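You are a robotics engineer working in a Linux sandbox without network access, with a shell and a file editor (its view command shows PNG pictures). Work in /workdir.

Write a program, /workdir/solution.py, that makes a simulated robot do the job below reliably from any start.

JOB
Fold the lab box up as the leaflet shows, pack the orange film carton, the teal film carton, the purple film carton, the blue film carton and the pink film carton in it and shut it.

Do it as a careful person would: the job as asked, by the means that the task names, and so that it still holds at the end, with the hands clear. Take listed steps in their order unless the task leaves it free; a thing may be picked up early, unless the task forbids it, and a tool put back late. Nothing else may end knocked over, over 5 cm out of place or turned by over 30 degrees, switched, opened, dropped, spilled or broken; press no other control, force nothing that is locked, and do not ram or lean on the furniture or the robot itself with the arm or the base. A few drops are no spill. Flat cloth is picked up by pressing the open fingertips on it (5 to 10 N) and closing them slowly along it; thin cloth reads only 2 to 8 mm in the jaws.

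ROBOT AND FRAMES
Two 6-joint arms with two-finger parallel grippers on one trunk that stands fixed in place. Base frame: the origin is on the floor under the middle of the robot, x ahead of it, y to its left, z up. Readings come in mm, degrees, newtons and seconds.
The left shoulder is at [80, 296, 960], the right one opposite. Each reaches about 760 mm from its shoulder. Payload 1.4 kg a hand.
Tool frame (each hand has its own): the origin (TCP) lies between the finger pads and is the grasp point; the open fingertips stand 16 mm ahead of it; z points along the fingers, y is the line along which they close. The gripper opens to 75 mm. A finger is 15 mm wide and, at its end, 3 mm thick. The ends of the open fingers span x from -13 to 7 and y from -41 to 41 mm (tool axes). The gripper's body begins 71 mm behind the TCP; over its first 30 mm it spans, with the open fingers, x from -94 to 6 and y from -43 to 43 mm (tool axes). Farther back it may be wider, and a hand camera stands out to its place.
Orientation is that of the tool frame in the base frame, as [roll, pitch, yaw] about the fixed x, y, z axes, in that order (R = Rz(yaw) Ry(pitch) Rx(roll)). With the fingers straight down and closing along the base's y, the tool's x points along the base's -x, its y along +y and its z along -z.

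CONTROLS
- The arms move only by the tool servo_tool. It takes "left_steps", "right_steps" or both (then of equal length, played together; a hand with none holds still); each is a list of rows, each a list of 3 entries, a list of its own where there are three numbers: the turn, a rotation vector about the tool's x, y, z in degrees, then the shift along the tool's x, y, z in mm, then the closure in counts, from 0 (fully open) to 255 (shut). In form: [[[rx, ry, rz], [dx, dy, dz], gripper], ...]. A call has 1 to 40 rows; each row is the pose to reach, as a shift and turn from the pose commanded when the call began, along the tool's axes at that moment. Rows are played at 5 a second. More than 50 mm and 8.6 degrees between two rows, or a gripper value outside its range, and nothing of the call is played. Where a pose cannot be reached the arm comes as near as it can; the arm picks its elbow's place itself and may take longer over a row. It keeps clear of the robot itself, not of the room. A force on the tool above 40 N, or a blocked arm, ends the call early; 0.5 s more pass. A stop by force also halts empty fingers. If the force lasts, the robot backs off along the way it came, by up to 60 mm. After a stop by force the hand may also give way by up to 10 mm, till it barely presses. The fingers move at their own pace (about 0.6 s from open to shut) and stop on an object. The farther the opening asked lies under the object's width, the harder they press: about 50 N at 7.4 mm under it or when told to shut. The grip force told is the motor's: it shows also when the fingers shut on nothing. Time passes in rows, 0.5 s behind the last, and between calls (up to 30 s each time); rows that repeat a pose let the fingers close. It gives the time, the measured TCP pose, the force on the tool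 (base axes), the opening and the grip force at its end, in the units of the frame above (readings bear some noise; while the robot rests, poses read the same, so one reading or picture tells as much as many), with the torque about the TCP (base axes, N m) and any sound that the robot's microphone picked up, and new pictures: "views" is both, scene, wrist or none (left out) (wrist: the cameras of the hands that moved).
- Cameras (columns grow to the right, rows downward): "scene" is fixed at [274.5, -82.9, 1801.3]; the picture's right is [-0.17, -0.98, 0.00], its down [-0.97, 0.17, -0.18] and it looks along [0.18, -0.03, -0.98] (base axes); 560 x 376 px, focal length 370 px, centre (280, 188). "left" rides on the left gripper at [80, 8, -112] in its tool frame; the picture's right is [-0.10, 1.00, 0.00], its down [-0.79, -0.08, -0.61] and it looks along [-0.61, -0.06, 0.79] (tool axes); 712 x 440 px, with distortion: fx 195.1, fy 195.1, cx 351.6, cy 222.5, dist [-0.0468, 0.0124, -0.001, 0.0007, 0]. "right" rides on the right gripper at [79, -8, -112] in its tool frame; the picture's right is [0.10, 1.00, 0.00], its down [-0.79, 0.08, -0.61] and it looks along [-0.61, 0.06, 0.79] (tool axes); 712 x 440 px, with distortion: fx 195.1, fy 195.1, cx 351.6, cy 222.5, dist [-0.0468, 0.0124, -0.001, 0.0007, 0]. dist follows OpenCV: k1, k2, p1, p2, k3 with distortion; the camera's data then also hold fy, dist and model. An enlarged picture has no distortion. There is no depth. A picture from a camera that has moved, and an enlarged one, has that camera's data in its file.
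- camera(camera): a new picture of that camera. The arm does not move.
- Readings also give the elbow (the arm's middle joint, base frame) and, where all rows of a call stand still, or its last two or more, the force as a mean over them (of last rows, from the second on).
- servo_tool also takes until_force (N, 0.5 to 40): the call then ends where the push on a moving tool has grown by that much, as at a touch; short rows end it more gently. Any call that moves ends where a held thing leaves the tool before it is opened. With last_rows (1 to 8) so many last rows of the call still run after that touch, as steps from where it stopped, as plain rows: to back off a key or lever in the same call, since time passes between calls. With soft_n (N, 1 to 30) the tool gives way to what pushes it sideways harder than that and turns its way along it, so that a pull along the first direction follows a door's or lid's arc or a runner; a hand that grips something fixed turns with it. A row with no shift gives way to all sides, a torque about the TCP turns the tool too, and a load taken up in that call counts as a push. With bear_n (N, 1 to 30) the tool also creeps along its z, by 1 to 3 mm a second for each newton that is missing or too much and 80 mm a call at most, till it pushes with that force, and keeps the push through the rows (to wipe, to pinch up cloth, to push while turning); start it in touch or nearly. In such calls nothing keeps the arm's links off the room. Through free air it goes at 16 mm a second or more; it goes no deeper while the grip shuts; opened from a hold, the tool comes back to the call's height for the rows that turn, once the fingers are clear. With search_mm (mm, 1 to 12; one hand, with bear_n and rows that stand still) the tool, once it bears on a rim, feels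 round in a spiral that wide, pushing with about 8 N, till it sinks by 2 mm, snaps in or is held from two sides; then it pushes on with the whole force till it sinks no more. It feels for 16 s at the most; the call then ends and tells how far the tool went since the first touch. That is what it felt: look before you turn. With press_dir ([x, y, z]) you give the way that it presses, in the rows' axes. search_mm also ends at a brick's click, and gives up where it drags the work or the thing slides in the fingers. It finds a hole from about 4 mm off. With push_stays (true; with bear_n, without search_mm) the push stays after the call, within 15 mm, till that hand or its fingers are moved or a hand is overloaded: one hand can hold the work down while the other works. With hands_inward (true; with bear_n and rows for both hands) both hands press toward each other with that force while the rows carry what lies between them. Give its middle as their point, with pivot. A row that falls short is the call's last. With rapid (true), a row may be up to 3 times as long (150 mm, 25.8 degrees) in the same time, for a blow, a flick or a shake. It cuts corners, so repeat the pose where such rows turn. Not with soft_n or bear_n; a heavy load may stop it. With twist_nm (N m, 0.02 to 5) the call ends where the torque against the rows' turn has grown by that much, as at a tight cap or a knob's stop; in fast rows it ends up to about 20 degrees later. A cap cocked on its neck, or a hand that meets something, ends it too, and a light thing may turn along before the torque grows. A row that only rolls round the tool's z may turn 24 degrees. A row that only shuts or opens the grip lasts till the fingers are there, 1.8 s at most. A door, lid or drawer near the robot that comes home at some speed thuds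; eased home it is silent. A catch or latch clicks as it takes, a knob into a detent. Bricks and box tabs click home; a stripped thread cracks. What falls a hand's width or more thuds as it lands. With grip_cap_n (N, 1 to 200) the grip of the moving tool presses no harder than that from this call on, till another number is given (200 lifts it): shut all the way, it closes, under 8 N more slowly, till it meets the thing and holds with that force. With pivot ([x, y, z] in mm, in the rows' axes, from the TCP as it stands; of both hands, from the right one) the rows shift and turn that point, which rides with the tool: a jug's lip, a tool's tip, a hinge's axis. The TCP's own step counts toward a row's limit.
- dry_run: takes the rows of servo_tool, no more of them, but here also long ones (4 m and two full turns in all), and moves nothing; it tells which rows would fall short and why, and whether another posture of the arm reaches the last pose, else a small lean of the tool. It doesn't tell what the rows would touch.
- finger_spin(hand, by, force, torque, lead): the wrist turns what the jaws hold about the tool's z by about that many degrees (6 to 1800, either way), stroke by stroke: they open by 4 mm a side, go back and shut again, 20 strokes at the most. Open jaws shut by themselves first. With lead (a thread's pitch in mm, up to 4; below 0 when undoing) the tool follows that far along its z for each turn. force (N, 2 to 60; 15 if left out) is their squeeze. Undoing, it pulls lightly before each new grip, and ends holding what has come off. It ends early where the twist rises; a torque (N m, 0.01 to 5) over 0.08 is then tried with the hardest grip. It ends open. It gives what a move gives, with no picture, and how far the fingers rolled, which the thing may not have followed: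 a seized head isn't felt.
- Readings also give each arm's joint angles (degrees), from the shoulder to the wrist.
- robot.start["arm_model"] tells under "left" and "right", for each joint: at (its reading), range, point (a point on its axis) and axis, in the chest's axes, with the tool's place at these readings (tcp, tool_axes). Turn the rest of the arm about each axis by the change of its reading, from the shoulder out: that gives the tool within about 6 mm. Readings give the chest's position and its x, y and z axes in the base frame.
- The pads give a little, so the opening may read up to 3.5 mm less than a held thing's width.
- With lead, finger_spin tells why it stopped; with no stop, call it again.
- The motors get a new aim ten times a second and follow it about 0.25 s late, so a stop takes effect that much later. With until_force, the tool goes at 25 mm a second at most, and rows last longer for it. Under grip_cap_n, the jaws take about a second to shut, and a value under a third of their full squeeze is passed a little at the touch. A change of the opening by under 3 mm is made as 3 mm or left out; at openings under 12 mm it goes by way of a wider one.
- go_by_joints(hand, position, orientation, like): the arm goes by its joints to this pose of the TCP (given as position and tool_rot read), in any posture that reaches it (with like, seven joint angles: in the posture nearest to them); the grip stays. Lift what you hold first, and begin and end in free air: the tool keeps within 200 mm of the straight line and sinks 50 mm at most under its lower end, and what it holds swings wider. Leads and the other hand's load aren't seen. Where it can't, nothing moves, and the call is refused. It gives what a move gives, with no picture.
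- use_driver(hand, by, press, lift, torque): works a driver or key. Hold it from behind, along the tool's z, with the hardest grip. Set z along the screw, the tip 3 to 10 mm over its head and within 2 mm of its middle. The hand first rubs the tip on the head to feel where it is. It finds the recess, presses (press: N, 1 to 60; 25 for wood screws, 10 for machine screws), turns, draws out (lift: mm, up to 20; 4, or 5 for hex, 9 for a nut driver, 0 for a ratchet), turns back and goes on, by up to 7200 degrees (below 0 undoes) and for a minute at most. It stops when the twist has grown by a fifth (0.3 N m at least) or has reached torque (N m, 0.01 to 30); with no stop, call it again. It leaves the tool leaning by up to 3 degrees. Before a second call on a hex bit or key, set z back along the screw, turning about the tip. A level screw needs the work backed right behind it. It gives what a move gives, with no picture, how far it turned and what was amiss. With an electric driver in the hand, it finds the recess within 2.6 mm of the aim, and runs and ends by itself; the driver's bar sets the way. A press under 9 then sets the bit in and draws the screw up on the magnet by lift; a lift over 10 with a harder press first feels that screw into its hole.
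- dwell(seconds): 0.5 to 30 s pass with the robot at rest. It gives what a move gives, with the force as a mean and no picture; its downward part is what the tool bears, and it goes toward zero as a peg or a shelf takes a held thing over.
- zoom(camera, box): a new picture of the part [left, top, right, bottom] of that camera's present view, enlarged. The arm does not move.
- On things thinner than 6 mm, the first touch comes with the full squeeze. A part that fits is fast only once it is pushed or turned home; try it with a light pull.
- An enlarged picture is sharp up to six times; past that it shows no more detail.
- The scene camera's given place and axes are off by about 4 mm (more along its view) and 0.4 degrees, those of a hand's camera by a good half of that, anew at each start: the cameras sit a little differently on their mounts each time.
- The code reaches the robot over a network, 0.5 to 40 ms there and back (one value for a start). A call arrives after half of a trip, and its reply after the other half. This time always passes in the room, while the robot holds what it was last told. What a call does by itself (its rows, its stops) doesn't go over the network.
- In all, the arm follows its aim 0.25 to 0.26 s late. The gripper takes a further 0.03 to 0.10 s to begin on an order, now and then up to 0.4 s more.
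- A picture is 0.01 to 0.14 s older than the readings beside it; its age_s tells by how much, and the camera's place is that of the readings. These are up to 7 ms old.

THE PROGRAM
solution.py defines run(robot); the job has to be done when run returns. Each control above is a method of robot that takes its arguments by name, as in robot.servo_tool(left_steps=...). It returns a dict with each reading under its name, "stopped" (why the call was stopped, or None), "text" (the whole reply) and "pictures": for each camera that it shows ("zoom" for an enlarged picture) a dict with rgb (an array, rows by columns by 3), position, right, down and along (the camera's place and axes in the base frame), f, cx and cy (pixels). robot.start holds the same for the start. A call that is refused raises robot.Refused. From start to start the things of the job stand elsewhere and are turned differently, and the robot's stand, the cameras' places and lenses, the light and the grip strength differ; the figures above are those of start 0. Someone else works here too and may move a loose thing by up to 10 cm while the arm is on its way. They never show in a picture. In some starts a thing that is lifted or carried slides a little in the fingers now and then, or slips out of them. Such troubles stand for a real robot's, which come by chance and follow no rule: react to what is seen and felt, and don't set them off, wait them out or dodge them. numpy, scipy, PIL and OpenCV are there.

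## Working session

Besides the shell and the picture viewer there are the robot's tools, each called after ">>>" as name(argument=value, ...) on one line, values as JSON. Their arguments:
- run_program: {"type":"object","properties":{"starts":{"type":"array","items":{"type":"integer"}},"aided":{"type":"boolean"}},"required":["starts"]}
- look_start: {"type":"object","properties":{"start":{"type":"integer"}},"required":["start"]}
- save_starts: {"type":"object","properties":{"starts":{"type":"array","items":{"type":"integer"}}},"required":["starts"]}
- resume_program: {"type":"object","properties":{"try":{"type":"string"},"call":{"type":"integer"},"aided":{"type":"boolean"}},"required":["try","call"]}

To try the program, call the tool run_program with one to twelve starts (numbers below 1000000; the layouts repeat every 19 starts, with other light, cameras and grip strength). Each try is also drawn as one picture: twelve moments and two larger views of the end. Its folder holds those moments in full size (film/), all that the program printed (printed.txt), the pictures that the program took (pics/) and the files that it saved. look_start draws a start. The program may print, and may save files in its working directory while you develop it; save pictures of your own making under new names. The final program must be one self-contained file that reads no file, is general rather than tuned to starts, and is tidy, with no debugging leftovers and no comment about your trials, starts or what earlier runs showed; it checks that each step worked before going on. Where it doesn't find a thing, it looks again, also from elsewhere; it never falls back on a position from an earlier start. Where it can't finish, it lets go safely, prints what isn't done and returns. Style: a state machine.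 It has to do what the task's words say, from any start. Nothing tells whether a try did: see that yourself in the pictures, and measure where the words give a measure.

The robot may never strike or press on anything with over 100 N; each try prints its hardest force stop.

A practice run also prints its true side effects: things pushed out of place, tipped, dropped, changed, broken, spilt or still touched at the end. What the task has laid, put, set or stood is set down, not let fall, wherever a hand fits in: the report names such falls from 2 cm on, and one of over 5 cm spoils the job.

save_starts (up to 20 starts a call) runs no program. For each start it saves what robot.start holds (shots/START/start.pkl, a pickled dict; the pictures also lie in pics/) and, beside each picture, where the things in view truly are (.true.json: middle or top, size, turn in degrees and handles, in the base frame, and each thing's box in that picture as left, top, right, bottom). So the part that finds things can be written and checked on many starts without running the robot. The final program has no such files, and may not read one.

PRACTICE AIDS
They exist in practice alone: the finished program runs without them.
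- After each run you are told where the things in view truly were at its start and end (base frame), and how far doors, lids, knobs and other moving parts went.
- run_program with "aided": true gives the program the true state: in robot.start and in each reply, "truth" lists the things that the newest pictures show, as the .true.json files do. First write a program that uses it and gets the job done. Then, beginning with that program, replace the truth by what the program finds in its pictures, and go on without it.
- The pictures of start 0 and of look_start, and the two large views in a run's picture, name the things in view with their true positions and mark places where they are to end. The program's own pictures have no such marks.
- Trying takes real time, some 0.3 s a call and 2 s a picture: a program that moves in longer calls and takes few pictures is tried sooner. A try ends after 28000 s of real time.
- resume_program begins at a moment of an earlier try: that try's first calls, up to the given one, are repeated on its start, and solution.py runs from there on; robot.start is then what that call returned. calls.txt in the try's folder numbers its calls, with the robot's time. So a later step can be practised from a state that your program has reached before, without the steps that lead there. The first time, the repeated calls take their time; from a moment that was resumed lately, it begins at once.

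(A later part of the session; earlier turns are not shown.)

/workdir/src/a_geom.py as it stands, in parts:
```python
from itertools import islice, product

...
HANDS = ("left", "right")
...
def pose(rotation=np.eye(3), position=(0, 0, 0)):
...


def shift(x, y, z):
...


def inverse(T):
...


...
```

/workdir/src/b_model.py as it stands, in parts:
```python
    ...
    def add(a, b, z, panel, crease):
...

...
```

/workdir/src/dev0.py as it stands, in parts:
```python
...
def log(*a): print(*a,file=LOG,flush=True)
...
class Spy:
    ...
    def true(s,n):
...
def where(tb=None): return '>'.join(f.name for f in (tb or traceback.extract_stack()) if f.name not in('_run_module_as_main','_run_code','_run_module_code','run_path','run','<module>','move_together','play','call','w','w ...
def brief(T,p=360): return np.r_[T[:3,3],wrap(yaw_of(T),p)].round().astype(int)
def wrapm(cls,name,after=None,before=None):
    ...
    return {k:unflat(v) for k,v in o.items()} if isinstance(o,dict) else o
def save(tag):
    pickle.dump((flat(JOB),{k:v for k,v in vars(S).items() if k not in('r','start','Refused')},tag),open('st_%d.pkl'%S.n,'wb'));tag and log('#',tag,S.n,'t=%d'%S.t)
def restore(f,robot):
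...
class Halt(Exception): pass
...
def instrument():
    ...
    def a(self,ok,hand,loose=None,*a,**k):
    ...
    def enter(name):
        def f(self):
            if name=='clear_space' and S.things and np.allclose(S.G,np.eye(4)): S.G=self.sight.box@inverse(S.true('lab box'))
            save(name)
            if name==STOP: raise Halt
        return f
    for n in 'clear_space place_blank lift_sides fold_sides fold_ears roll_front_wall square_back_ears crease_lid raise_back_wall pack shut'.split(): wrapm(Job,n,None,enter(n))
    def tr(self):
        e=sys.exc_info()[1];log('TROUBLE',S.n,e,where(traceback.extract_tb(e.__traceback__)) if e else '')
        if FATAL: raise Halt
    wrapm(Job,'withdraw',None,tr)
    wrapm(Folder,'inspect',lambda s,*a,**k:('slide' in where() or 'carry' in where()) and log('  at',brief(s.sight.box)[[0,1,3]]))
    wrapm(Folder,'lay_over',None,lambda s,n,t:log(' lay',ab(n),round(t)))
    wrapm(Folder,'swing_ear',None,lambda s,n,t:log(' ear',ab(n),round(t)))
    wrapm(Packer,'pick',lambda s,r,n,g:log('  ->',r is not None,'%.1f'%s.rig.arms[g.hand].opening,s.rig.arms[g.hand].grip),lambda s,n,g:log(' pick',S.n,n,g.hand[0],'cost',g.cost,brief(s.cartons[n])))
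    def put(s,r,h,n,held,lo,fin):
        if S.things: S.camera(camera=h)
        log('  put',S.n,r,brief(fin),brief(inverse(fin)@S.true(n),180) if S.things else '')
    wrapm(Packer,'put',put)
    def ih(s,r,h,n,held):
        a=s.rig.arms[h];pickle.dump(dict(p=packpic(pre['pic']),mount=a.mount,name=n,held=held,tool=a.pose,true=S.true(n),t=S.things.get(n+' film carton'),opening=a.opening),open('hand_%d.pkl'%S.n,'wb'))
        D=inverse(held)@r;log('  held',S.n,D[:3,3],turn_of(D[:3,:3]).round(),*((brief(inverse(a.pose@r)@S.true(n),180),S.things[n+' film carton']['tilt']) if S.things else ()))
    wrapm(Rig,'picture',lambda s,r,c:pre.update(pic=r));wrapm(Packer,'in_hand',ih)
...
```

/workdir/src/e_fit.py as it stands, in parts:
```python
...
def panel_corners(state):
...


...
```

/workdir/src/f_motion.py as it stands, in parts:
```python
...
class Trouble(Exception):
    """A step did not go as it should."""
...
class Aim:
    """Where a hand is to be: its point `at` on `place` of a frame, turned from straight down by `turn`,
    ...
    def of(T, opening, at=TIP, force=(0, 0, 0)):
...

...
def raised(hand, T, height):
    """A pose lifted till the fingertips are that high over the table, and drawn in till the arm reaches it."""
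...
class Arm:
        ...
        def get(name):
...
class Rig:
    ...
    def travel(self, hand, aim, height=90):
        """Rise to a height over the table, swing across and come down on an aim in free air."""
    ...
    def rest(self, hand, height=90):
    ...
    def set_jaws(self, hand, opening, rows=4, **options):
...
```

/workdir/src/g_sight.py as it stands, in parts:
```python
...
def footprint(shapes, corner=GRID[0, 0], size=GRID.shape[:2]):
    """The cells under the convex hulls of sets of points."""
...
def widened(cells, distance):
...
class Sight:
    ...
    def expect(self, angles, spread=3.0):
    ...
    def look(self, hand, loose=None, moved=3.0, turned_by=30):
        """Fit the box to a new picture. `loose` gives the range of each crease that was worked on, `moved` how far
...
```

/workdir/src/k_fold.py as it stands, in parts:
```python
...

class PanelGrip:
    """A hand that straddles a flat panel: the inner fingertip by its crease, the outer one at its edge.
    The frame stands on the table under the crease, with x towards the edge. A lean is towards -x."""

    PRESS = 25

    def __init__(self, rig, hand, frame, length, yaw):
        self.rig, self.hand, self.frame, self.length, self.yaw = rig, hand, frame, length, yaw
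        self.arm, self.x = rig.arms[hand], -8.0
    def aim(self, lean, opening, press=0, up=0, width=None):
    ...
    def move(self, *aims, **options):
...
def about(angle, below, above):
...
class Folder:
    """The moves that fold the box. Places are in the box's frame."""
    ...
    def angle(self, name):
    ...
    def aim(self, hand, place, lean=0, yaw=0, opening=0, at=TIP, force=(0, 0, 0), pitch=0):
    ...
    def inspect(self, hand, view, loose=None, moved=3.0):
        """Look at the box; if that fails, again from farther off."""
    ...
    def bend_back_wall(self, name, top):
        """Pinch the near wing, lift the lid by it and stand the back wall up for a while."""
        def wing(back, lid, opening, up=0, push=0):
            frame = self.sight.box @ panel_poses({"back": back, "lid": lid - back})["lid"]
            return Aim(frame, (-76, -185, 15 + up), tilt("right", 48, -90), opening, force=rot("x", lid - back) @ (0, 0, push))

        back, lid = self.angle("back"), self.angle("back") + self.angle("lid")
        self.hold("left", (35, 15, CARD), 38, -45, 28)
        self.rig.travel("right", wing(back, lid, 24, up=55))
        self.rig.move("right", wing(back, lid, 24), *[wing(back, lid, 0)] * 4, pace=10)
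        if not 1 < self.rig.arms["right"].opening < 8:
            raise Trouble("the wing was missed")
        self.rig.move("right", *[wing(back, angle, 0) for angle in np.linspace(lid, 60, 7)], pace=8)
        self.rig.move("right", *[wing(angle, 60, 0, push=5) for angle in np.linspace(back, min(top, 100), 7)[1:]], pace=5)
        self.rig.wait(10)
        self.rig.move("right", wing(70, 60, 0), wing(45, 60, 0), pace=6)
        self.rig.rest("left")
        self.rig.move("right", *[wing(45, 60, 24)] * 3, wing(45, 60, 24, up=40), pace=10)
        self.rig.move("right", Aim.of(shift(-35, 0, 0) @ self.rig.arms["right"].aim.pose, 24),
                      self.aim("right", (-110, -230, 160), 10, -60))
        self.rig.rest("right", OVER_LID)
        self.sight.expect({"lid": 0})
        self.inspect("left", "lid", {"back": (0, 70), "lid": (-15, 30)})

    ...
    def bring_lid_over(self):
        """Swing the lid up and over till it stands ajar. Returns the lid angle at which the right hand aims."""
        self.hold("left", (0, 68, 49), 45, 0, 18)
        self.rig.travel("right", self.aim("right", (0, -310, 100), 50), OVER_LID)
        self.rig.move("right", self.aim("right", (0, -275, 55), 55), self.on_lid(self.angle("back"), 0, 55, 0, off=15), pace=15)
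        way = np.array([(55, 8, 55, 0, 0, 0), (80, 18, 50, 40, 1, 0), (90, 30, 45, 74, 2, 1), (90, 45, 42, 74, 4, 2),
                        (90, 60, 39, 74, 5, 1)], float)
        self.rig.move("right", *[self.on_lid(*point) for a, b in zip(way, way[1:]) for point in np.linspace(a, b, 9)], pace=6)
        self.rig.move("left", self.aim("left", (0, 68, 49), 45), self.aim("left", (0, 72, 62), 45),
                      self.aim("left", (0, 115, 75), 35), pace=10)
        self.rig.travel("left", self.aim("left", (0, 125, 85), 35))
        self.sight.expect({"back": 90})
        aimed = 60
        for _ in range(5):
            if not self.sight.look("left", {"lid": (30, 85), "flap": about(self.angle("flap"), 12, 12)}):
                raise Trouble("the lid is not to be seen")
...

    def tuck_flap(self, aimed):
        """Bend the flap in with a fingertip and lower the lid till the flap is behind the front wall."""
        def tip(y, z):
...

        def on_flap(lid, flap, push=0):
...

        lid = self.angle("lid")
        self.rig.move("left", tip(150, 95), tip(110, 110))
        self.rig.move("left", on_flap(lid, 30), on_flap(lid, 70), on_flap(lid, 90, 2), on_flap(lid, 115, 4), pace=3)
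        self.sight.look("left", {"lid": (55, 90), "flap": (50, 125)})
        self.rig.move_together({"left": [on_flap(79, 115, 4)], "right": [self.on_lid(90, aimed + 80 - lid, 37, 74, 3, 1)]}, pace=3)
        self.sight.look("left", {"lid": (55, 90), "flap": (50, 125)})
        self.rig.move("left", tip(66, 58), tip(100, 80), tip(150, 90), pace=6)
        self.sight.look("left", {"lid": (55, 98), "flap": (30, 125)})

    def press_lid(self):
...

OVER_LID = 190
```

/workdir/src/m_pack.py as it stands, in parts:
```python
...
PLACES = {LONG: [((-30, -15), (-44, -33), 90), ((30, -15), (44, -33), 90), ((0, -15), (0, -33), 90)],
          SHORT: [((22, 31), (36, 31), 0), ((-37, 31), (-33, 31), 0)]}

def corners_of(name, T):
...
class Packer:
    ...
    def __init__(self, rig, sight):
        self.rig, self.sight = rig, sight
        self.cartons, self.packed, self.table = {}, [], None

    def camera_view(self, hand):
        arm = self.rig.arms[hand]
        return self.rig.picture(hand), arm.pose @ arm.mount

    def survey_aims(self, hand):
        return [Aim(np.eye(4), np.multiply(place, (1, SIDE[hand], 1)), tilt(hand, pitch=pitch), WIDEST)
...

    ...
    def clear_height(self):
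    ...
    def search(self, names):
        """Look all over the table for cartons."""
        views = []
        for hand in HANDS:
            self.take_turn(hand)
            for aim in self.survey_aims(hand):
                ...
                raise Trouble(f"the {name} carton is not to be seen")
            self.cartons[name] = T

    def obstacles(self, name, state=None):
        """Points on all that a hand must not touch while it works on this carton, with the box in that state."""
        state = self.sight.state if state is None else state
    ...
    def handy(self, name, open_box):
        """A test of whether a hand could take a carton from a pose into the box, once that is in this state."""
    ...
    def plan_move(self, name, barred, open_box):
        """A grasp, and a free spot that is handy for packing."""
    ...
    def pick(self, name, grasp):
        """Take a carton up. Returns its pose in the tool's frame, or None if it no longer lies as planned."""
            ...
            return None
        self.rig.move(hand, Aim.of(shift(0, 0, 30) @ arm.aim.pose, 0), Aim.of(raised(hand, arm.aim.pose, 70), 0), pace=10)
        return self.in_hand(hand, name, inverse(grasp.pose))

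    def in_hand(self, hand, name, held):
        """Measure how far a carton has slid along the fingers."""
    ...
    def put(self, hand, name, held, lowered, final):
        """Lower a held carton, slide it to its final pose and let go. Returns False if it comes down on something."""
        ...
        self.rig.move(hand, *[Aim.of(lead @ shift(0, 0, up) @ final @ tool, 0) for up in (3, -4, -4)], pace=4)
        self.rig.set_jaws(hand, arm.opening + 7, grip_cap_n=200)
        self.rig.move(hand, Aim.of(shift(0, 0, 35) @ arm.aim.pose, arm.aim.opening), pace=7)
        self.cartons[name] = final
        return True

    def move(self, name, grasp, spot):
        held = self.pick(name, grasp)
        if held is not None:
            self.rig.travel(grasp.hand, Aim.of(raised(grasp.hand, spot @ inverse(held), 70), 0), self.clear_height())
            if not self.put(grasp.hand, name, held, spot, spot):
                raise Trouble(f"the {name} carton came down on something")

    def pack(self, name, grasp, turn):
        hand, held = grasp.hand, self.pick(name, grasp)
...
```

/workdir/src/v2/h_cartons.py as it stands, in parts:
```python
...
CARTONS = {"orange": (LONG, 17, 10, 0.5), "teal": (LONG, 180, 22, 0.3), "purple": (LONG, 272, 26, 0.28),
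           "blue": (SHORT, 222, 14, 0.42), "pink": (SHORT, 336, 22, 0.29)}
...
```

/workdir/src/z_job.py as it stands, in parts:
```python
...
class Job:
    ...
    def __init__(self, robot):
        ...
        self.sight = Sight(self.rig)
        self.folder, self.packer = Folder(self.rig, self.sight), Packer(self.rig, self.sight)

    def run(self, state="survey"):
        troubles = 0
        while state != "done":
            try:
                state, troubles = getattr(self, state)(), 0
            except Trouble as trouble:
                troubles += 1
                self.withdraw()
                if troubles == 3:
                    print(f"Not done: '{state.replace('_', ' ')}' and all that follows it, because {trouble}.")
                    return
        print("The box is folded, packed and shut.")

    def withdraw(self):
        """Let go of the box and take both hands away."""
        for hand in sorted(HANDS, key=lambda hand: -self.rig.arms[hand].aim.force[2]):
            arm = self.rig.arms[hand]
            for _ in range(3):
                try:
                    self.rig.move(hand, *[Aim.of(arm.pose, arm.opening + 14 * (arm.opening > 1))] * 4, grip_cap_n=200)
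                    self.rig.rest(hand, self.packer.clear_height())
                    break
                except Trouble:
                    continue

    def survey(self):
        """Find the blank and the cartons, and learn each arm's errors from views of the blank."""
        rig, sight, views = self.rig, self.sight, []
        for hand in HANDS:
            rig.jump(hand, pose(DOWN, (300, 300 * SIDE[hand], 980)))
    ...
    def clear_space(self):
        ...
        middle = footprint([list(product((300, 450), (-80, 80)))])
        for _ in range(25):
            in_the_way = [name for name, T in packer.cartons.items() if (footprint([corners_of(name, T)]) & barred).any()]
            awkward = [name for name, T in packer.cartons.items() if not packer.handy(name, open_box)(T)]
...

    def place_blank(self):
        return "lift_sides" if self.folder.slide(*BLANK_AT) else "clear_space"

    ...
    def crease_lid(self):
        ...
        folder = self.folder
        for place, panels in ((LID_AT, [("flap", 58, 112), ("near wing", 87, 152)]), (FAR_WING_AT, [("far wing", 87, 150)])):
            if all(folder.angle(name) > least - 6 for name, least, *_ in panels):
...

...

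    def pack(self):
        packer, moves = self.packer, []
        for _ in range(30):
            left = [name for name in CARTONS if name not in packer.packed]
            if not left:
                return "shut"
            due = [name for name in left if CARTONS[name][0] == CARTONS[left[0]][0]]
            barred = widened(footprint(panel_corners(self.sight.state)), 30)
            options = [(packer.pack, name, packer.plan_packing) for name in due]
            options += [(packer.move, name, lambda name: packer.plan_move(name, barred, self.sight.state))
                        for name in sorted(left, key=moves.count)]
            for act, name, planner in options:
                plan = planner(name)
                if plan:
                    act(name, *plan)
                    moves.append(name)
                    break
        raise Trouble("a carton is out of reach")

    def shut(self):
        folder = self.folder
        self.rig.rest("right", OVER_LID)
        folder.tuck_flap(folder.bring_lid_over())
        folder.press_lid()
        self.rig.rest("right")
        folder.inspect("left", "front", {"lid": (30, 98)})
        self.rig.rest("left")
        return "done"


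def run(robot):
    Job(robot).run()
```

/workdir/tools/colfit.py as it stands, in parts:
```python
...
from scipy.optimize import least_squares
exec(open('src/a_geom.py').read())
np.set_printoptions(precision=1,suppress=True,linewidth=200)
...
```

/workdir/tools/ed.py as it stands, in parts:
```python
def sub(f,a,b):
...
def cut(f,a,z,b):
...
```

View /workdir/runs/096_start5/film.png

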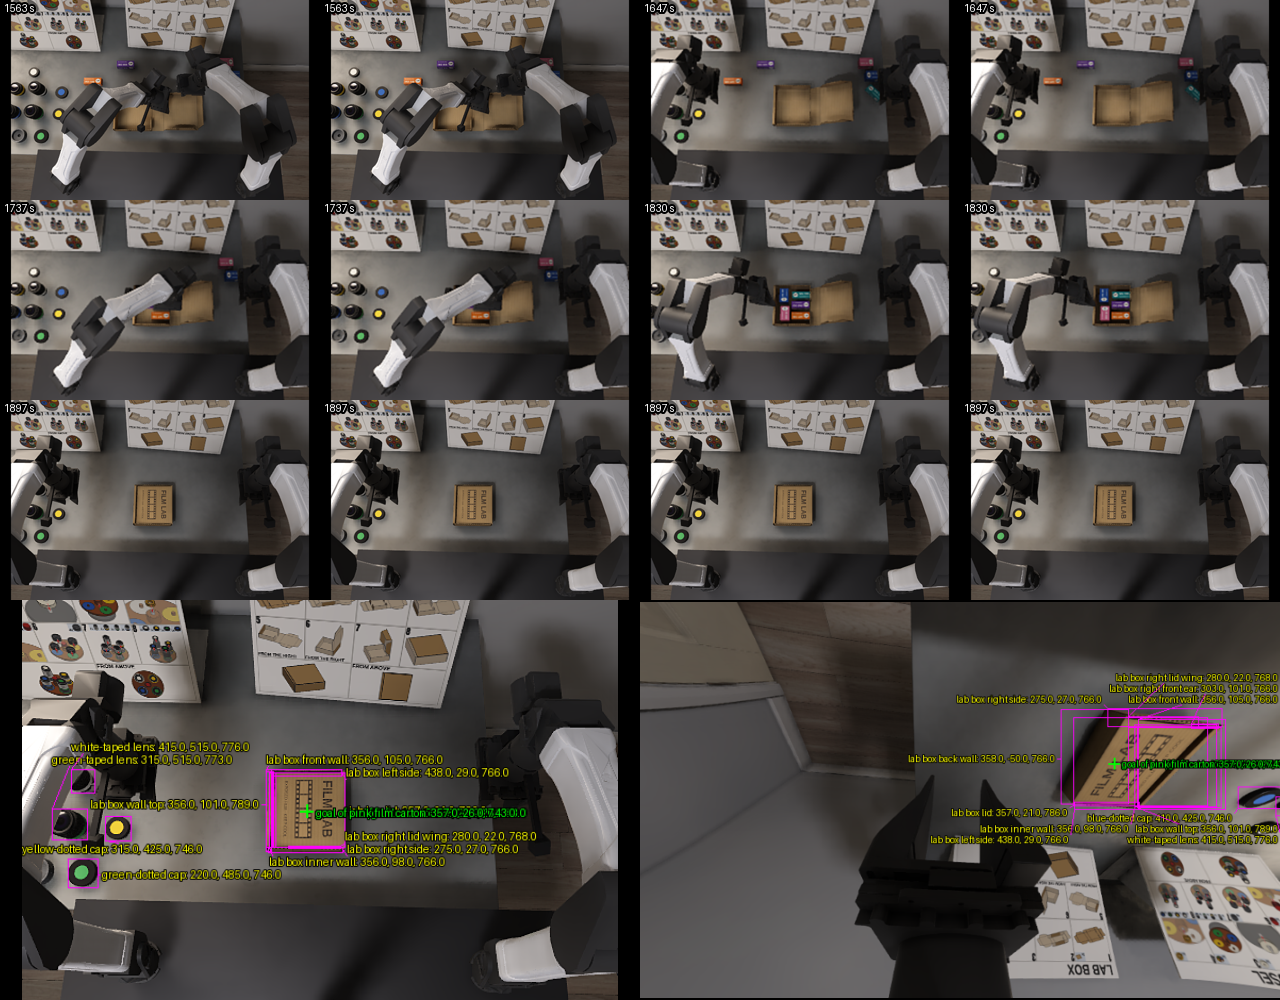

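```bash
cd /workdir && cat > /tmp/e.py <<'E'
import sys;sys.path.insert(0,'tools')
from ed import *
f='m_pack.py'
sub(f,'SHORT: [((22, 31), (36, 31), 0), ((-37, 31), (-33, 31), 0)]','SHORT: [((22, 31), (32, 31), 0), ((-38, 31), (-32, 31), 0)]')
sub(f,'''        self.cartons, self.packed, self.table = {}, [], None
''','''        self.cartons, self.packed, self.table = {}, [], None
        self.load = None   # the hand, the carton in it and the carton's pose in the tool's frame
        self.lost = set()
''')
sub(f,'''            self.cartons[name] = T

    def obstacles''','''            self.cartons[name] = T
            self.lost.discard(name)

    def obstacles''')
sub(f,'''        self.rig.move(hand, Aim.of(shift(0, 0, 30) @ arm.aim.pose, 0), Aim.of(raised''','''        self.load = hand, name, inverse(grasp.pose)
        self.rig.move(hand, Aim.of(shift(0, 0, 30) @ arm.aim.pose, 0), Aim.of(raised''')
sub(f,'''        self.rig.set_jaws(hand, arm.opening + 7, grip_cap_n=200)
        self.rig.move(hand, Aim.of(shift(0, 0, 35) @ arm.aim.pose, arm.aim.opening), pace=7)
        self.cartons[name] = final
        return True
''','''        self.load, self.cartons[name] = None, final
        self.rig.set_jaws(hand, arm.opening + 7, grip_cap_n=200)
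        self.rig.move(hand, Aim.of(shift(0, 0, 35) @ arm.aim.pose, arm.aim.opening), pace=7)
        return True

    def lay_down(self, spot):
        hand, name, held = self.load
        self.rig.travel(hand, Aim.of(raised(hand, spot @ inverse(held), 70), 0), self.clear_height())
        if not self.put(hand, name, self.in_hand(hand, name, held), spot, spot):
            raise Trouble(f"the {name} carton came down on something")

    def unload(self):
        """After trouble: lay a carton that is still held back where it lay, or note that it is lost."""
        if self.load:
            hand, name, _ = self.load
            arm = self.rig.arms[hand]
            self.lost.add(name)
            try:
                self.rig.set_jaws(hand, 0, rows=8)
                if arm.opening > 20:
                    self.lay_down(self.cartons[name])
            finally:
                self.load = None
''')
cut(f,'    def move(self, name, grasp, spot):','    def pack(self','''    def move(self, name, grasp, spot):
        if self.pick(name, grasp) is not None:
            self.lay_down(spot)

''')
f='z_job.py'
cut(f,'    def run(self, state="survey"):','    def survey','''    def run(self, state="survey"):
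        troubles, reason = 0, "it took too many steps"
        for _ in range(90):
            try:
                state, troubles = getattr(self, state)(), 0
            except Trouble as trouble:
                troubles, reason = troubles + 1, trouble
                self.withdraw()
            if state == "done":
                print("The box is folded, packed and shut.")
                return
            if troubles == 4:
                break
        self.withdraw()
        print(f"Not done: '{state.replace('_', ' ')}' and all that follows it, because {reason}.")

    def withdraw(self):
        """Put down what is held, let go of the box and take both hands away."""
        with suppress(Trouble):
            self.packer.unload()
        for hand in sorted(HANDS, key=lambda hand: -self.rig.arms[hand].aim.force[2]):
            arm = self.rig.arms[hand]
            for _ in range(3):
                with suppress(Trouble):
                    self.rig.move(hand, *[Aim.of(arm.pose, arm.opening + 14 * (arm.grip > 3 and arm.opening > 1))] * 4, grip_cap_n=200)
                    self.rig.rest(hand, self.packer.clear_height())
                    break

''')
sub(f,'''        self.folder, self.packer = Folder(self.rig, self.sight), Packer(self.rig, self.sight)
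''','''        self.folder, self.packer = Folder(self.rig, self.sight), Packer(self.rig, self.sight)
        self.handled = []
''')
cut(f,'        for _ in range(25):\n            in_the_way','    def place_blank','''        packer.search(list(packer.lost))
        in_the_way = [name for name, T in packer.cartons.items() if (footprint([corners_of(name, T)]) & barred).any()]
        awkward = [name for name, T in packer.cartons.items() if not packer.handy(name, open_box)(T)]
        for name, cells in [*product(in_the_way, [widened(barred, 8)]), *product(in_the_way, [~middle]),
                            *product(awkward, [widened(barred, 8)])]:
            plan = packer.plan_move(name, cells, open_box)
            if plan:
                packer.move(name, *plan)
                return "clear_space"
        if in_the_way:
            packer.lost.update(in_the_way)
            raise Trouble("there is no room to fold the box")
        return "place_blank"

''')
cut(f,'    def pack(self):','def run(robot)','''    def pack(self):
        """Pack one carton, the long ones first; or else lay one where it can be packed from."""
        packer = self.packer
        packer.search(list(packer.lost))
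        left = [name for name in CARTONS if name not in packer.packed]
        if not left:
            return "shut"
        due = [name for name in left if CARTONS[name][0] == CARTONS[left[0]][0]]
        barred = widened(footprint(panel_corners(self.sight.state)), 30)
        options = [(packer.pack, name, packer.plan_packing) for name in due]
        options += [(packer.move, name, lambda name: packer.plan_move(name, barred, self.sight.state))
                    for name in sorted(left, key=self.handled.count)]
        for act, name, planner in options:
            plan = planner(name)
            if plan:
                self.handled.append(name)
                act(name, *plan)
                return "pack"
        packer.lost.update(left)
        raise Trouble("a carton is out of reach")

    def shut(self):
        folder = self.folder
        self.rig.rest("right", OVER_LID)
        folder.tuck_flap(folder.bring_lid_over())
        folder.press_lid()
        self.rig.rest("right", OVER_LID)
        self.sight.expect({"back": 88, "flap": 85})
        folder.inspect("left", "front", {"lid": (10, 98)})
        self.rig.rest("left")
        if folder.angle("lid") < 89:
            self.sight.expect({"back": 37})
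            raise Trouble("the lid does not stay shut")
        return "done"


''')
sub(f,'("near wing", 87, 152)','("near wing", 87, 150)');sub(f,'("far wing", 87, 150)','("far wing", 87, 147)')
sub('m_pack.py','''        """Look all over the table for cartons."""
''','''        """Look all over the table for cartons."""
        if not names:
            return
''')
sub('a_geom.py','from itertools','from contextlib import suppress\nfrom itertools')
f='k_fold.py'
sub(f,'''        self.sight.expect({"lid": 0})
        self.inspect("left", "lid", {"back": (0, 70), "lid": (-15, 30)})''','''        self.sight.expect({"lid": 0}, 1)
        self.inspect("left", "lid", {"back": (0, 70)})''')
sub(f,'\n\nOVER_LID = 190\n','')
sub(f,'class PanelGrip:','OVER_LID = 190   # a height at which the hands pass over the raised lid\n\n\nclass PanelGrip:')
sub(f,'''{"lid": (30, 85), "flap": about(self.angle("flap"), 12, 12)}''','''{"lid": (30, 85), "flap": (20, 100)}''')
sub(f,'''        self.sight.look("left", {"lid": (55, 90), "flap": (50, 125)})\n''','')
sub(f,'''        self.sight.look("left", {"lid": (55, 98), "flap": (30, 125)})\n''','')
sub(f,'''        self.rig.move("left", tip(150, 95), tip(110, 110))
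        self.rig.move("left", on_flap(lid, 30), on_flap(lid, 70),''','''        self.rig.move("left", tip(150, 95), tip(120, 125))
        self.rig.move("left", on_flap(lid, self.angle("flap") - 38), on_flap(lid, 40), on_flap(lid, 70),''')
sub('dev0.py',"            save(name)\n","            save(name) if name!=pre.get('st') else save(name,0);pre['st']=name\n")
sub('dev0.py',"def save(tag):","def save(tag,say=1):");sub('dev0.py',"tag and log(","tag and say and log(")
sub('dev0.py',"lambda s,r,n,g:log('  ->',r is not None,'%.1f'%s.rig.arms[g.hand].opening,s.rig.arms[g.hand].grip)","lambda s,r,n,g:r is None and log('  -> no','%.1f'%s.rig.arms[g.hand].opening)")
sub('dev0.py',"D=inverse(held)@r;log(","D=inverse(held)@r;e=brief(inverse(a.pose@r)@S.true(n),180)*bool(S.things)\n        if abs(e).max()>7 or abs(D[:3,3]).max()>5 or S.things and S.things[n+' film carton']['tilt']>4: log(")
sub('dev0.py',"        log('  put',S.n,r,brief(fin),brief(inverse(fin)@S.true(n),180) if S.things else '')","        e=brief(inverse(fin)@S.true(n),180)*bool(S.things)\n        if not r or abs(e).max()>6: log('  put',S.n,r,brief(fin),e)")
sub('dev0.py',"    wrapm(Folder,'inspect',lambda s,*a,**k:('slide' in where() or 'carry' in where()) and log('  at',brief(s.sight.box)[[0,1,3]]))\n","")
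sub('dev1.py',"if v<0}","if v<(-7 if n=='gap' else -1)}")
E
python3 /tmp/e.py && cat > lg <<'E'
#!/usr/bin/env python3
import sys,glob,re,os
os.chdir('/workdir');n=sys.argv[1] if len(sys.argv)>1 else sorted(os.listdir('runs'))[-1][:3]
for d in sorted(glob.glob('runs/%s*'%n)):
    if '_' in n and not d.endswith(n): continue
    o='== '+d[5:]
    for l in open(d+'/log.txt'):
        l=re.sub(r'\s+',' ',l.strip());m=re.match(r'look \d+ . (0\.9\d|1\.00) \d+ ([A-Za-z].*)',l)
        l=l.replace('go>','').replace('the held thing left the tool; CPM','LEFT').replace('stopped in row','row')
        if m: o+=' '+m[2]+';'
        elif re.match('(lay|ear) ',l): o+=' >'+l.split()[2]
        elif l.startswith('pick'): o+=' '+l.replace('cost ','c').replace(' 740','')+';'
        else: o+='\n'+l
    print(o)
E
./mk 'FATAL=False'
```

```text
(no output)
```

>>> run_program(starts=[0,1,2,3,4,6], aided=true)

```text
start 0: the program ran to its end; ended at 2912 s after 2067 calls; force stops 0; side effects: none; picture: runs/097_start0/film.png
truly, at the start (base frame, mm): lab box middle [394.0, 88.0, 741.0], turned 159.0 degrees; orange film carton middle [564.0, 309.0, 754.0], turned -103.0 degrees; lab box inside top [393.0, 86.0, 743.0], turned 159.0 degrees; teal film carton middle [630.0, 189.0, 754.0], turned -91.0 degrees; purple film carton middle [604.0, 58.0, 754.0], turned 5.0 degrees; blue film carton middle [562.0, -58.0, 758.0], turned 20.0 degrees; pink film carton middle [727.0, -179.0, 758.0], turned 44.0 degrees; lab box right front ear middle [333.0, 222.0, 741.0], turned to -0.0 degrees (shut 90.0, open 0.0); lab box right side middle [296.0, 126.0, 741.0], turned to -0.0 degrees (shut 90.0, open 0.0); lab box front wall middle [431.0, 182.0, 741.0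], turned to -0.0 degrees (shut 90.0, open 0.0); lab box wall top middle [441.0, 207.0, 741.0], turned to -0.0 degrees (shut 90.0, open 0.0); lab box inner wall middle [450.0, 233.0, 741.0], turned to 0.0 degrees (shut 90.0, open 0.0); lab box right back ear middle [259.0, 33.0, 741.0], turned to 0.0 degrees (shut 90.0, open 0.0); lab box left front ear middle [530.0, 145.0, 741.0], turned to -0.0 degrees (shut 90.0, open 0.0); lab box back wall middle [357.0, -6.0, 741.0], turned to -0.0 degrees (shut 90.0, open 0.0); lab box left side middle [492.0, 50.0, 741.0], turned to -0.0 degrees (shut 90.0, open 0.0)
truly, at the end (base frame, mm): lab box middle [394.0, 88.0, 741.0], turned 159.0 degrees; orange film carton middle [564.0, 309.0, 754.0], turned -103.0 degrees; lab box inside top [393.0, 86.0, 743.0], turned 159.0 degrees; teal film carton middle [285.0, 413.0, 754.0], turned 90.0 degrees; purple film carton middle [346.0, 414.0, 754.0], turned -75.0 degrees; blue film carton middle [545.0, -133.0, 758.0], turned -1.0 degrees; pink film carton middle [727.0, -179.0, 758.0], turned 44.0 degrees; lab box right front ear middle [333.0, 222.0, 741.0], turned to -0.0 degrees (shut 90.0, open 0.0); lab box inner wall middle [450.0, 233.0, 741.0], turned to 0.0 degrees (shut 90.0, open 0.0); lab box lid flap middle [290.0, -180.0, 741.0], turned to 0.0 degrees (shut 90.0, open 0.0); lab box wall top middle [441.0, 207.0, 741.0], turned to -0.0 degrees (shut 90.0, open 0.0); lab box front wall middle [431.0, 182.0, 741.0], turned to -0.0 degrees (shut 90.0, open 0.0); lab box right side middle [296.0, 126.0, 741.0], turned to -0.0 degrees (shut 90.0, open 0.0); lab box left lid wing middle [410.0, -132.0, 741.0], turned to 0.0 degrees (shut 90.0, open 0.0); lab box lid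 middle [323.0, -95.0, 741.0], turned to -0.0 degrees (shut 90.0, open 0.0); lab box left front ear middle [530.0, 145.0, 741.0], turned to -0.0 degrees (shut 90.0, open 0.0)
truly, parts that move: lab box right front ear turns from 90 (shut) to 0 (open) degrees: -0 at the start, -0 to -0 on the way, -0 at the end; lab box right side turns from 90 (shut) to 0 (open) degrees: -0 at the start, -0 to -0 on the way, -0 at the end; lab box front wall turns from 90 (shut) to 0 (open) degrees: -0 at the start, -0 to -0 on the way, -0 at the end; lab box wall top turns from 90 (shut) to 0 (open) degrees: -0 at the start, -0 to -0 on the way, -0 at the end; lab box inner wall turns from 90 (shut) to 0 (open) degrees: 0 at the start, 0 to 0 on the way, 0 at the end; lab box right back ear turns from 90 (shut) to 0 (open) degrees: 0 at the start, 0 to 0 on the way, 0 at the end; lab box left front ear turns from 90 (shut) to 0 (open) degrees: -0 at the start, -0 to -0 on the way, -0 at the end; lab box back wall turns from 90 (shut) to 0 (open) degrees: -0 at the start, -0 to -0 on the way, -0 at the end
Not done: 'clear space' and all that follows it, because it took too many steps.

start 1: the program ran to its end; ended at 1869 s after 854 calls; force stops 0; side effects: none; picture: runs/097_start1/film.png
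truly, at the start (base frame, mm): lab box middle [362.0, -31.0, 741.0], turned 170.0 degrees; orange film carton middle [397.0, 204.0, 754.0], turned -136.0 degrees; lab box inside top [362.0, -33.0, 743.0], turned 170.0 degrees; teal film carton middle [584.0, 69.0, 754.0], turned 102.0 degrees; purple film carton middle [585.0, -30.0, 754.0], turned -62.0 degrees; blue film carton middle [531.0, -116.0, 758.0], turned -18.0 degrees; pink film carton middle [530.0, -267.0, 758.0], turned 175.0 degrees; green-taped lens middle [365.0, 515.0, 773.0], turned -105.0 degrees; green-dotted cap middle [270.0, 485.0, 746.0], turned 90.0 degrees; yellow-dotted cap middle [365.0, 425.0, 746.0], turned 90.0 degrees; grey lens cup middle [270.0, 575.0, 750.0], turned 90.0 degrees; blue-taped lens middle [365.0, 610.0, 769.0], turned -80.0 degrees; white-taped lens middle [465.0, 515.0, 776.0], turned -95.0 degrees; lab box lid flap middle [313.0, -314.0, 741.0], turned to 0.0 degrees (shut 90.0, open 0.0); blue-dotted cap middle [460.0, 425.0, 746.0], turned 90.0 degrees; yellow-taped lens middle [465.0, 610.0, 763.0], turned -70.0 degrees
truly, at the end (base frame, mm): lab box middle [355.0, 22.0, 741.0], turned -179.0 degrees; lab box inside top [355.0, 21.0, 743.0], turned -179.0 degrees; yellow-dotted cap middle [365.0, 425.0, 746.0], turned 90.0 degrees; lab box wall top middle [354.0, 96.0, 790.0], turned to 75.0 degrees (shut 90.0, open 0.0); blue-dotted cap middle [460.0, 425.0, 746.0], turned 90.0 degrees; lab box front wall middle [354.0, 99.0, 766.0], turned to 89.6 degrees (shut 90.0, open 0.0); green-dotted cap middle [270.0, 485.0, 746.0], turned 90.0 degrees; lab box inner wall middle [354.0, 92.0, 768.0], turned to 103.9 degrees (shut 90.0, open 0.0); green-taped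 lens middle [365.0, 515.0, 773.0], turned -105.0 degrees; lab box back wall middle [355.0, -55.0, 766.0], turned to 87.6 degrees (shut 90.0, open 0.0); white-taped lens middle [465.0, 515.0, 776.0], turned -95.0 degrees; lab box left back ear middle [410.0, -51.0, 766.0], turned to 89.4 degrees (shut 90.0, open 0.0); lab box lid middle [355.0, 15.0, 786.0], turned to 95.1 degrees (shut 90.0, open 0.0); lab box right side middle [273.0, 22.0, 766.0], turned to 89.7 degrees (shut 90.0, open 0.0); lab box right lid wing middle [277.0, 17.0, 768.0], turned to 89.1 degrees (shut 90.0, open 0.0); grey lens cup middle [270.0, 575.0, 750.0], turned 90.0 degrees
truly, parts that move: lab box lid flap turns from 90 (shut) to 0 (open) degrees: 0 at the start, 0 to 106.3 on the way, 84.6 at the end; lab box inner wall turns from 90 (shut) to 0 (open) degrees: 0 at the start, 0 to 125.7 on the way, 103.9 at the end; lab box right front ear turns from 90 (shut) to 0 (open) degrees: -0 at the start, -22.9 to 146.6 on the way, 89.6 at the end; lab box wall top turns from 90 (shut) to 0 (open) degrees: -0 at the start, -0.4 to 80.5 on the way, 75 at the end; lab box lid turns from 90 (shut) to 0 (open) degrees: 0 at the start, -24.1 to 95.1 on the way, 95.1 at the end; lab box right lid wing turns from 90 (shut) to 0 (open) degrees: 0 at the start, 0 to 155.8 on the way, 89.1 at the end; lab box left lid wing turns from 90 (shut) to 0 (open) degrees: 0 at the start, 0 to 170.2 on the way, 101.2 at the end; lab box back wall turns from 90 (shut) to 0 (open) degrees: -0 at the start, -0.1 to 90.5 on the way, 87.6 at the end
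The box is folded, packed and shut.

start 2: the program ran to its end; ended at 1357 s after 640 calls; force stops 0; side effects: none; picture: runs/097_start2/film.png
truly, at the start (base frame, mm): lab box middle [422.0, -67.0, 741.0], turned 167.0 degrees; orange film carton middle [570.0, 229.0, 754.0], turned -51.0 degrees; lab box inside top [422.0, -68.0, 743.0], turned 167.0 degrees; teal film carton middle [655.0, 147.0, 754.0], turned 85.0 degrees; purple film carton middle [631.0, 19.0, 754.0], turned 16.0 degrees; blue film carton middle [611.0, -170.0, 758.0], turned -50.0 degrees; pink film carton middle [720.0, -283.0, 758.0], turned -173.0 degrees; green-dotted cap middle [320.0, 485.0, 746.0], turned 90.0 degrees; green-taped lens middle [415.0, 515.0, 773.0], turned -105.0 degrees; grey lens cup middle [320.0, 575.0, 750.0], turned 90.0 degrees; yellow-dotted cap middle [415.0, 425.0, 746.0], turned 90.0 degrees; blue-taped lens middle [415.0, 610.0, 769.0], turned -80.0 degrees; lab box lid flap middle [358.0, -347.0, 741.0], turned to 0.0 degrees (shut 90.0, open 0.0); white-taped lens middle [515.0, 515.0, 776.0], turned -95.0 degrees; blue-dotted cap middle [510.0, 425.0, 746.0], turned 90.0 degrees; lab box right lid wing middle [285.0, -240.0, 741.0], turned to 0.0 degrees (shut 90.0, open 0.0)
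truly, at the end (base frame, mm): lab box middle [400.0, 51.0, 742.0], turned -175.0 degrees; orange film carton middle [570.0, 229.0, 754.0], turned -51.0 degrees; lab box inside top [400.0, 49.0, 743.0], turned -175.0 degrees; teal film carton middle [439.0, 275.0, 754.0], turned -101.0 degrees; purple film carton middle [326.0, 373.0, 754.0], turned -31.0 degrees; blue film carton middle [567.0, -186.0, 758.0], turned 76.0 degrees; pink film carton middle [537.0, -288.0, 758.0], turned -103.0 degrees; lab box lid flap middle [423.0, -236.0, 742.0], turned to 0.0 degrees (shut 90.0, open 0.0); lab box wall top middle [391.0, 164.0, 775.0], turned to 55.2 degrees (shut 90.0, open 0.0); lab box right lid wing middle [321.0, -155.0, 742.0], turned to 0.0 degrees (shut 90.0, open 0.0); lab box inner wall middle [393.0, 142.0, 789.0], turned to 60.8 degrees (shut 90.0, open 0.0); yellow-dotted cap middle [415.0, 425.0, 746.0], turned 90.0 degrees; lab box right front ear middle [341.0, 122.0, 767.0], turned to 84.7 degrees (shut 90.0, open 0.0); lab box lid middle [416.0, -145.0, 741.0], turned to 0.1 degrees (shut 90.0, open 0.0); green-dotted cap middle [320.0, 485.0, 746.0], turned 90.0 degrees; lab box front wall middle [393.0, 146.0, 757.0], turned to 39.1 degrees (shut 90.0, open 0.0)
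truly, parts that move: lab box lid flap turns from 90 (shut) to 0 (open) degrees: 0 at the start, 0 to 0 on the way, 0 at the end; lab box right lid wing turns from 90 (shut) to 0 (open) degrees: 0 at the start, 0 to 0.1 on the way, 0 at the end; lab box right front ear turns from 90 (shut) to 0 (open) degrees: -0 at the start, -26.5 to 143 on the way, 84.7 at the end; lab box inner wall turns from 90 (shut) to 0 (open) degrees: 0 at the start, 0 to 104.4 on the way, 60.8 at the end; lab box lid turns from 90 (shut) to 0 (open) degrees: 0 at the start, 0 to 0.1 on the way, 0.1 at the end; lab box right back ear turns from 90 (shut) to 0 (open) degrees: 0 at the start, -26.5 to 140.6 on the way, 83.1 at the end; lab box back wall turns from 90 (shut) to 0 (open) degrees: -0 at the start, -7 to 0.6 on the way, 0 at the end; lab box left lid wing turns from 90 (shut) to 0 (open) degrees: 0 at the start, 0 to 0 on the way, 0 at the end
Not done: 'roll front wall' and all that follows it, because a pose was out of reach.

start 3: the program ran to its end; ended at 1255 s after 602 calls; force stops 0; side effects: none; picture: runs/097_start3/film.png
truly, at the start (base frame, mm): lab box middle [376.0, -61.0, 741.0], turned 152.0 degrees; orange film carton middle [604.0, 83.0, 754.0], turned 18.0 degrees; lab box inside top [376.0, -63.0, 743.0], turned 152.0 degrees; teal film carton middle [483.0, 250.0, 754.0], turned 126.0 degrees; purple film carton middle [548.0, -154.0, 754.0], turned 103.0 degrees; blue film carton middle [506.0, -279.0, 758.0], turned -110.0 degrees; pink film carton middle [624.0, -52.0, 758.0], turned 89.0 degrees; lab box back wall middle [329.0, -150.0, 741.0], turned to -0.0 degrees (shut 90.0, open 0.0); lab box left back ear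 middle [423.0, -199.0, 741.0], turned to 0.0 degrees (shut 90.0, open 0.0); lab box lid middle [285.0, -235.0, 741.0], turned to 0.0 degrees (shut 90.0, open 0.0); lab box left lid wing middle [368.0, -282.0, 741.0], turned to 0.0 degrees (shut 90.0, open 0.0); lab box left side middle [470.0, -110.0, 741.0], turned to -0.0 degrees (shut 90.0, open 0.0); lab box right back ear middle [236.0, -101.0, 741.0], turned to 0.0 degrees (shut 90.0, open 0.0); lab box right lid wing middle [199.0, -193.0, 741.0], turned to 0.0 degrees (shut 90.0, open 0.0); lab box right front ear middle [331.0, 79.0, 741.0], turned to -0.0 degrees (shut 90.0, open 0.0); lab box lid flap middle [242.0, -315.0, 741.0], turned to 0.0 degrees (shut 90.0, open 0.0)
truly, at the end (base frame, mm): lab box middle [421.0, 11.0, 742.0], turned -168.0 degrees; orange film carton middle [543.0, 131.0, 754.0], turned -90.0 degrees; lab box inside top [421.0, 9.0, 743.0], turned -168.0 degrees; teal film carton middle [456.0, 279.0, 754.0], turned -90.0 degrees; purple film carton middle [428.0, -330.0, 754.0], turned 30.0 degrees; blue film carton middle [501.0, -319.0, 758.0], turned 102.0 degrees; pink film carton middle [581.0, -99.0, 758.0], turned 109.0 degrees; lab box right lid wing middle [367.0, -204.0, 742.0], turned to 0.0 degrees (shut 90.0, open 0.0); yellow-dotted cap middle [365.0, 425.0, 746.0], turned 90.0 degrees; lab box lid flap middle [478.0, -271.0, 742.0], turned to 0.6 degrees (shut 90.0, open 0.0); lab box wall top middle [397.0, 126.0, 771.0], turned to 38.9 degrees (shut 90.0, open 0.0); lab box lid middle [460.0, -182.0, 741.0], turned to 0.0 degrees (shut 90.0, open 0.0); lab box inner wall middle [401.0, 108.0, 788.0], turned to 73.8 degrees (shut 90.0, open 0.0); blue-dotted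 cap middle [460.0, 425.0, 746.0], turned 90.0 degrees; green-dotted cap middle [270.0, 485.0, 746.0], turned 90.0 degrees; lab box right back ear middle [379.0, -74.0, 768.0], turned to 86.5 degrees (shut 90.0, open 0.0)
truly, parts that move: lab box back wall turns from 90 (shut) to 0 (open) degrees: -0 at the start, -0.2 to 4.2 on the way, -0 at the end; lab box left back ear turns from 90 (shut) to 0 (open) degrees: 0 at the start, -29.6 to 138.2 on the way, 81 at the end; lab box lid turns from 90 (shut) to 0 (open) degrees: 0 at the start, -0.3 to 3.7 on the way, 0 at the end; lab box left lid wing turns from 90 (shut) to 0 (open) degrees: 0 at the start, 0 to 0 on the way, 0 at the end; lab box left side turns from 90 (shut) to 0 (open) degrees: -0 at the start, -0 to 147.1 on the way, 73.3 at the end; lab box right back ear turns from 90 (shut) to 0 (open) degrees: 0 at the start, -22.1 to 147 on the way, 86.5 at the end; lab box right lid wing turns from 90 (shut) to 0 (open) degrees: 0 at the start, 0 to 0 on the way, 0 at the end; lab box right front ear turns from 90 (shut) to 0 (open) degrees: -0 at the start, -22.2 to 145.2 on the way, 86.3 at the end
Not done: 'roll front wall' and all that follows it, because the tabs did not click.

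start 4: the program ran to its end; ended at 446 s after 374 calls; force stops 0; side effects: none; picture: runs/097_start4/film.png
truly, at the start (base frame, mm): lab box middle [332.0, 152.0, 741.0], turned -179.0 degrees; orange film carton middle [531.0, 87.0, 754.0], turned 21.0 degrees; lab box inside top [332.0, 151.0, 743.0], turned -179.0 degrees; teal film carton middle [627.0, 211.0, 754.0], turned -11.0 degrees; purple film carton middle [522.0, 15.0, 754.0], turned -11.0 degrees; blue film carton middle [504.0, -87.0, 758.0], turned -10.0 degrees; pink film carton middle [524.0, -216.0, 758.0], turned 40.0 degrees; lab box right side middle [226.0, 151.0, 741.0], turned to -0.0 degrees (shut 90.0, open 0.0); lab box back wall middle [333.0, 52.0, 741.0], turned to -0.0 degrees (shut 90.0, open 0.0); lab box right back ear middle [228.0, 51.0, 741.0], turned to 0.0 degrees (shut 90.0, open 0.0); lab box front wall middle [331.0, 253.0, 741.0], turned to -0.0 degrees (shut 90.0, open 0.0); lab box left side middle [437.0, 154.0, 741.0], turned to -0.0 degrees (shut 90.0, open 0.0); lab box right front ear middle [225.0, 253.0, 741.0], turned to -0.0 degrees (shut 90.0, open 0.0); lab box wall top middle [330.0, 280.0, 741.0], turned to -0.0 degrees (shut 90.0, open 0.0); lab box left back ear middle [438.0, 53.0, 741.0], turned to 0.0 degrees (shut 90.0, open 0.0); lab box inner wall middle [330.0, 307.0, 741.0], turned to 0.0 degrees (shut 90.0, open 0.0)
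truly, at the end (base frame, mm): lab box middle [332.0, 152.0, 741.0], turned -179.0 degrees; orange film carton middle [487.0, 292.0, 754.0], turned -75.0 degrees; lab box inside top [332.0, 151.0, 743.0], turned -179.0 degrees; teal film carton middle [627.0, 211.0, 754.0], turned -11.0 degrees; purple film carton middle [545.0, 116.0, 754.0], turned -90.0 degrees; blue film carton middle [504.0, -87.0, 758.0], turned -10.0 degrees; pink film carton middle [524.0, -216.0, 758.0], turned 40.0 degrees; lab box inner wall middle [330.0, 307.0, 741.0], turned to 0.0 degrees (shut 90.0, open 0.0); lab box wall top middle [330.0, 280.0, 741.0], turned to -0.0 degrees (shut 90.0, open 0.0); lab box front wall middle [331.0, 253.0, 741.0], turned to -0.0 degrees (shut 90.0, open 0.0); lab box left front ear middle [436.0, 256.0, 741.0], turned to -0.0 degrees (shut 90.0, open 0.0); lab box right front ear middle [225.0, 253.0, 741.0], turned to -0.0 degrees (shut 90.0, open 0.0); lab box lid flap middle [335.0, -135.0, 741.0], turned to 0.0 degrees (shut 90.0, open 0.0); yellow-dotted cap middle [315.0, 475.0, 746.0], turned 90.0 degrees; lab box left side middle [437.0, 154.0, 741.0], turned to -0.0 degrees (shut 90.0, open 0.0); lab box right side middle [226.0, 151.0, 741.0], turned to -0.0 degrees (shut 90.0, open 0.0)
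truly, parts that move: lab box right side turns from 90 (shut) to 0 (open) degrees: -0 at the start, -0 to -0 on the way, -0 at the end; lab box back wall turns from 90 (shut) to 0 (open) degrees: -0 at the start, -0 to -0 on the way, -0 at the end; lab box right back ear turns from 90 (shut) to 0 (open) degrees: 0 at the start, 0 to 0 on the way, 0 at the end; lab box front wall turns from 90 (shut) to 0 (open) degrees: -0 at the start, -0 to -0 on the way, -0 at the end; lab box left side turns from 90 (shut) to 0 (open) degrees: -0 at the start, -0 to -0 on the way, -0 at the end; lab box right front ear turns from 90 (shut) to 0 (open) degrees: -0 at the start, -0 to -0 on the way, -0 at the end; lab box wall top turns from 90 (shut) to 0 (open) degrees: -0 at the start, -0 to -0 on the way, -0 at the end; lab box left back ear turns from 90 (shut) to 0 (open) degrees: 0 at the start, 0 to 0 on the way, 0 at the end
Not done: 'clear space' and all that follows it, because it took too many steps.

start 6: the program ran to its end; ended at 1306 s after 609 calls; force stops 1, the hardest at 40 N; side effects: none; picture: runs/097_start6/film.png
truly, at the start (base frame, mm): lab box middle [313.0, 24.0, 741.0], turned 175.0 degrees; orange film carton middle [551.0, 254.0, 754.0], turned -63.0 degrees; lab box inside top [313.0, 22.0, 743.0], turned 175.0 degrees; teal film carton middle [584.0, 156.0, 754.0], turned 174.0 degrees; purple film carton middle [489.0, 42.0, 754.0], turned 46.0 degrees; blue film carton middle [552.0, -253.0, 758.0], turned 40.0 degrees; pink film carton middle [502.0, -74.0, 758.0], turned 38.0 degrees; green-taped lens middle [315.0, 515.0, 773.0], turned -105.0 degrees; blue-taped lens middle [315.0, 610.0, 769.0], turned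 -80.0 degrees; white-taped lens middle [415.0, 515.0, 776.0], turned -95.0 degrees; lab box left lid wing middle [392.0, -182.0, 741.0], turned to 0.0 degrees (shut 90.0, open 0.0); lab box lid middle [297.0, -172.0, 741.0], turned to 0.0 degrees (shut 90.0, open 0.0); grey lens cup middle [220.0, 575.0, 750.0], turned 90.0 degrees; yellow-taped lens middle [415.0, 610.0, 763.0], turned -70.0 degrees; lab box left back ear middle [410.0, -84.0, 741.0], turned to 0.0 degrees (shut 90.0, open 0.0); green-dotted cap middle [220.0, 485.0, 746.0], turned 90.0 degrees
truly, at the end (base frame, mm): lab box middle [458.0, -33.0, 750.0], turned -166.0 degrees; orange film carton middle [551.0, 254.0, 754.0], turned -63.0 degrees; lab box inside top [459.0, -35.0, 752.0], turned -166.0 degrees; teal film carton middle [448.0, 282.0, 754.0], turned -106.0 degrees; pink film carton middle [349.0, -334.0, 758.0], turned 1.0 degrees; lab box right lid wing middle [412.0, -248.0, 776.0], turned to 0.3 degrees (shut 90.0, open 0.0); yellow-dotted cap middle [315.0, 425.0, 746.0], turned 90.0 degrees; blue-dotted cap middle [410.0, 425.0, 746.0], turned 90.0 degrees; lab box lid flap middle [525.0, -310.0, 788.0], turned to -0.1 degrees (shut 90.0, open 0.0); lab box lid middle [504.0, -222.0, 775.0], turned to 1.0 degrees (shut 90.0, open 0.0); lab box right back ear middle [420.0, -117.0, 785.0], turned to 84.3 degrees (shut 90.0, open 0.0); green-taped lens middle [315.0, 515.0, 773.0], turned -105.0 degrees; white-taped lens middle [415.0, 515.0, 776.0], turned -95.0 degrees; lab box back wall middle [482.0, -131.0, 762.0], turned to 0.6 degrees (shut 90.0, open 0.0); lab box right side middle [377.0, -50.0, 774.0], turned to 85.0 degrees (shut 90.0, open 0.0); lab box wall top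 middle [430.0, 85.0, 765.0], turned to 39.6 degrees (shut 90.0, open 0.0)
truly, parts that move: lab box left lid wing turns from 90 (shut) to 0 (open) degrees: 0 at the start, 0 to 0.2 on the way, 0.2 at the end; lab box lid turns from 90 (shut) to 0 (open) degrees: 0 at the start, 0 to 6.8 on the way, 1 at the end; lab box left back ear turns from 90 (shut) to 0 (open) degrees: 0 at the start, -43 to 136.5 on the way, 80.6 at the end; lab box back wall turns from 90 (shut) to 0 (open) degrees: -0 at the start, -7.2 to 10.4 on the way, 0.6 at the end; lab box lid flap turns from 90 (shut) to 0 (open) degrees: 0 at the start, -0.1 to 0 on the way, -0.1 at the end; lab box right lid wing turns from 90 (shut) to 0 (open) degrees: 0 at the start, 0 to 0.3 on the way, 0.3 at the end; lab box inner wall turns from 90 (shut) to 0 (open) degrees: 0 at the start, 0 to 125.8 on the way, 73.8 at the end; lab box right back ear turns from 90 (shut) to 0 (open) degrees: 0 at the start, -23.6 to 143.1 on the way, 84.3 at the end
Not done: 'roll front wall' and all that follows it, because the tabs did not click.
```

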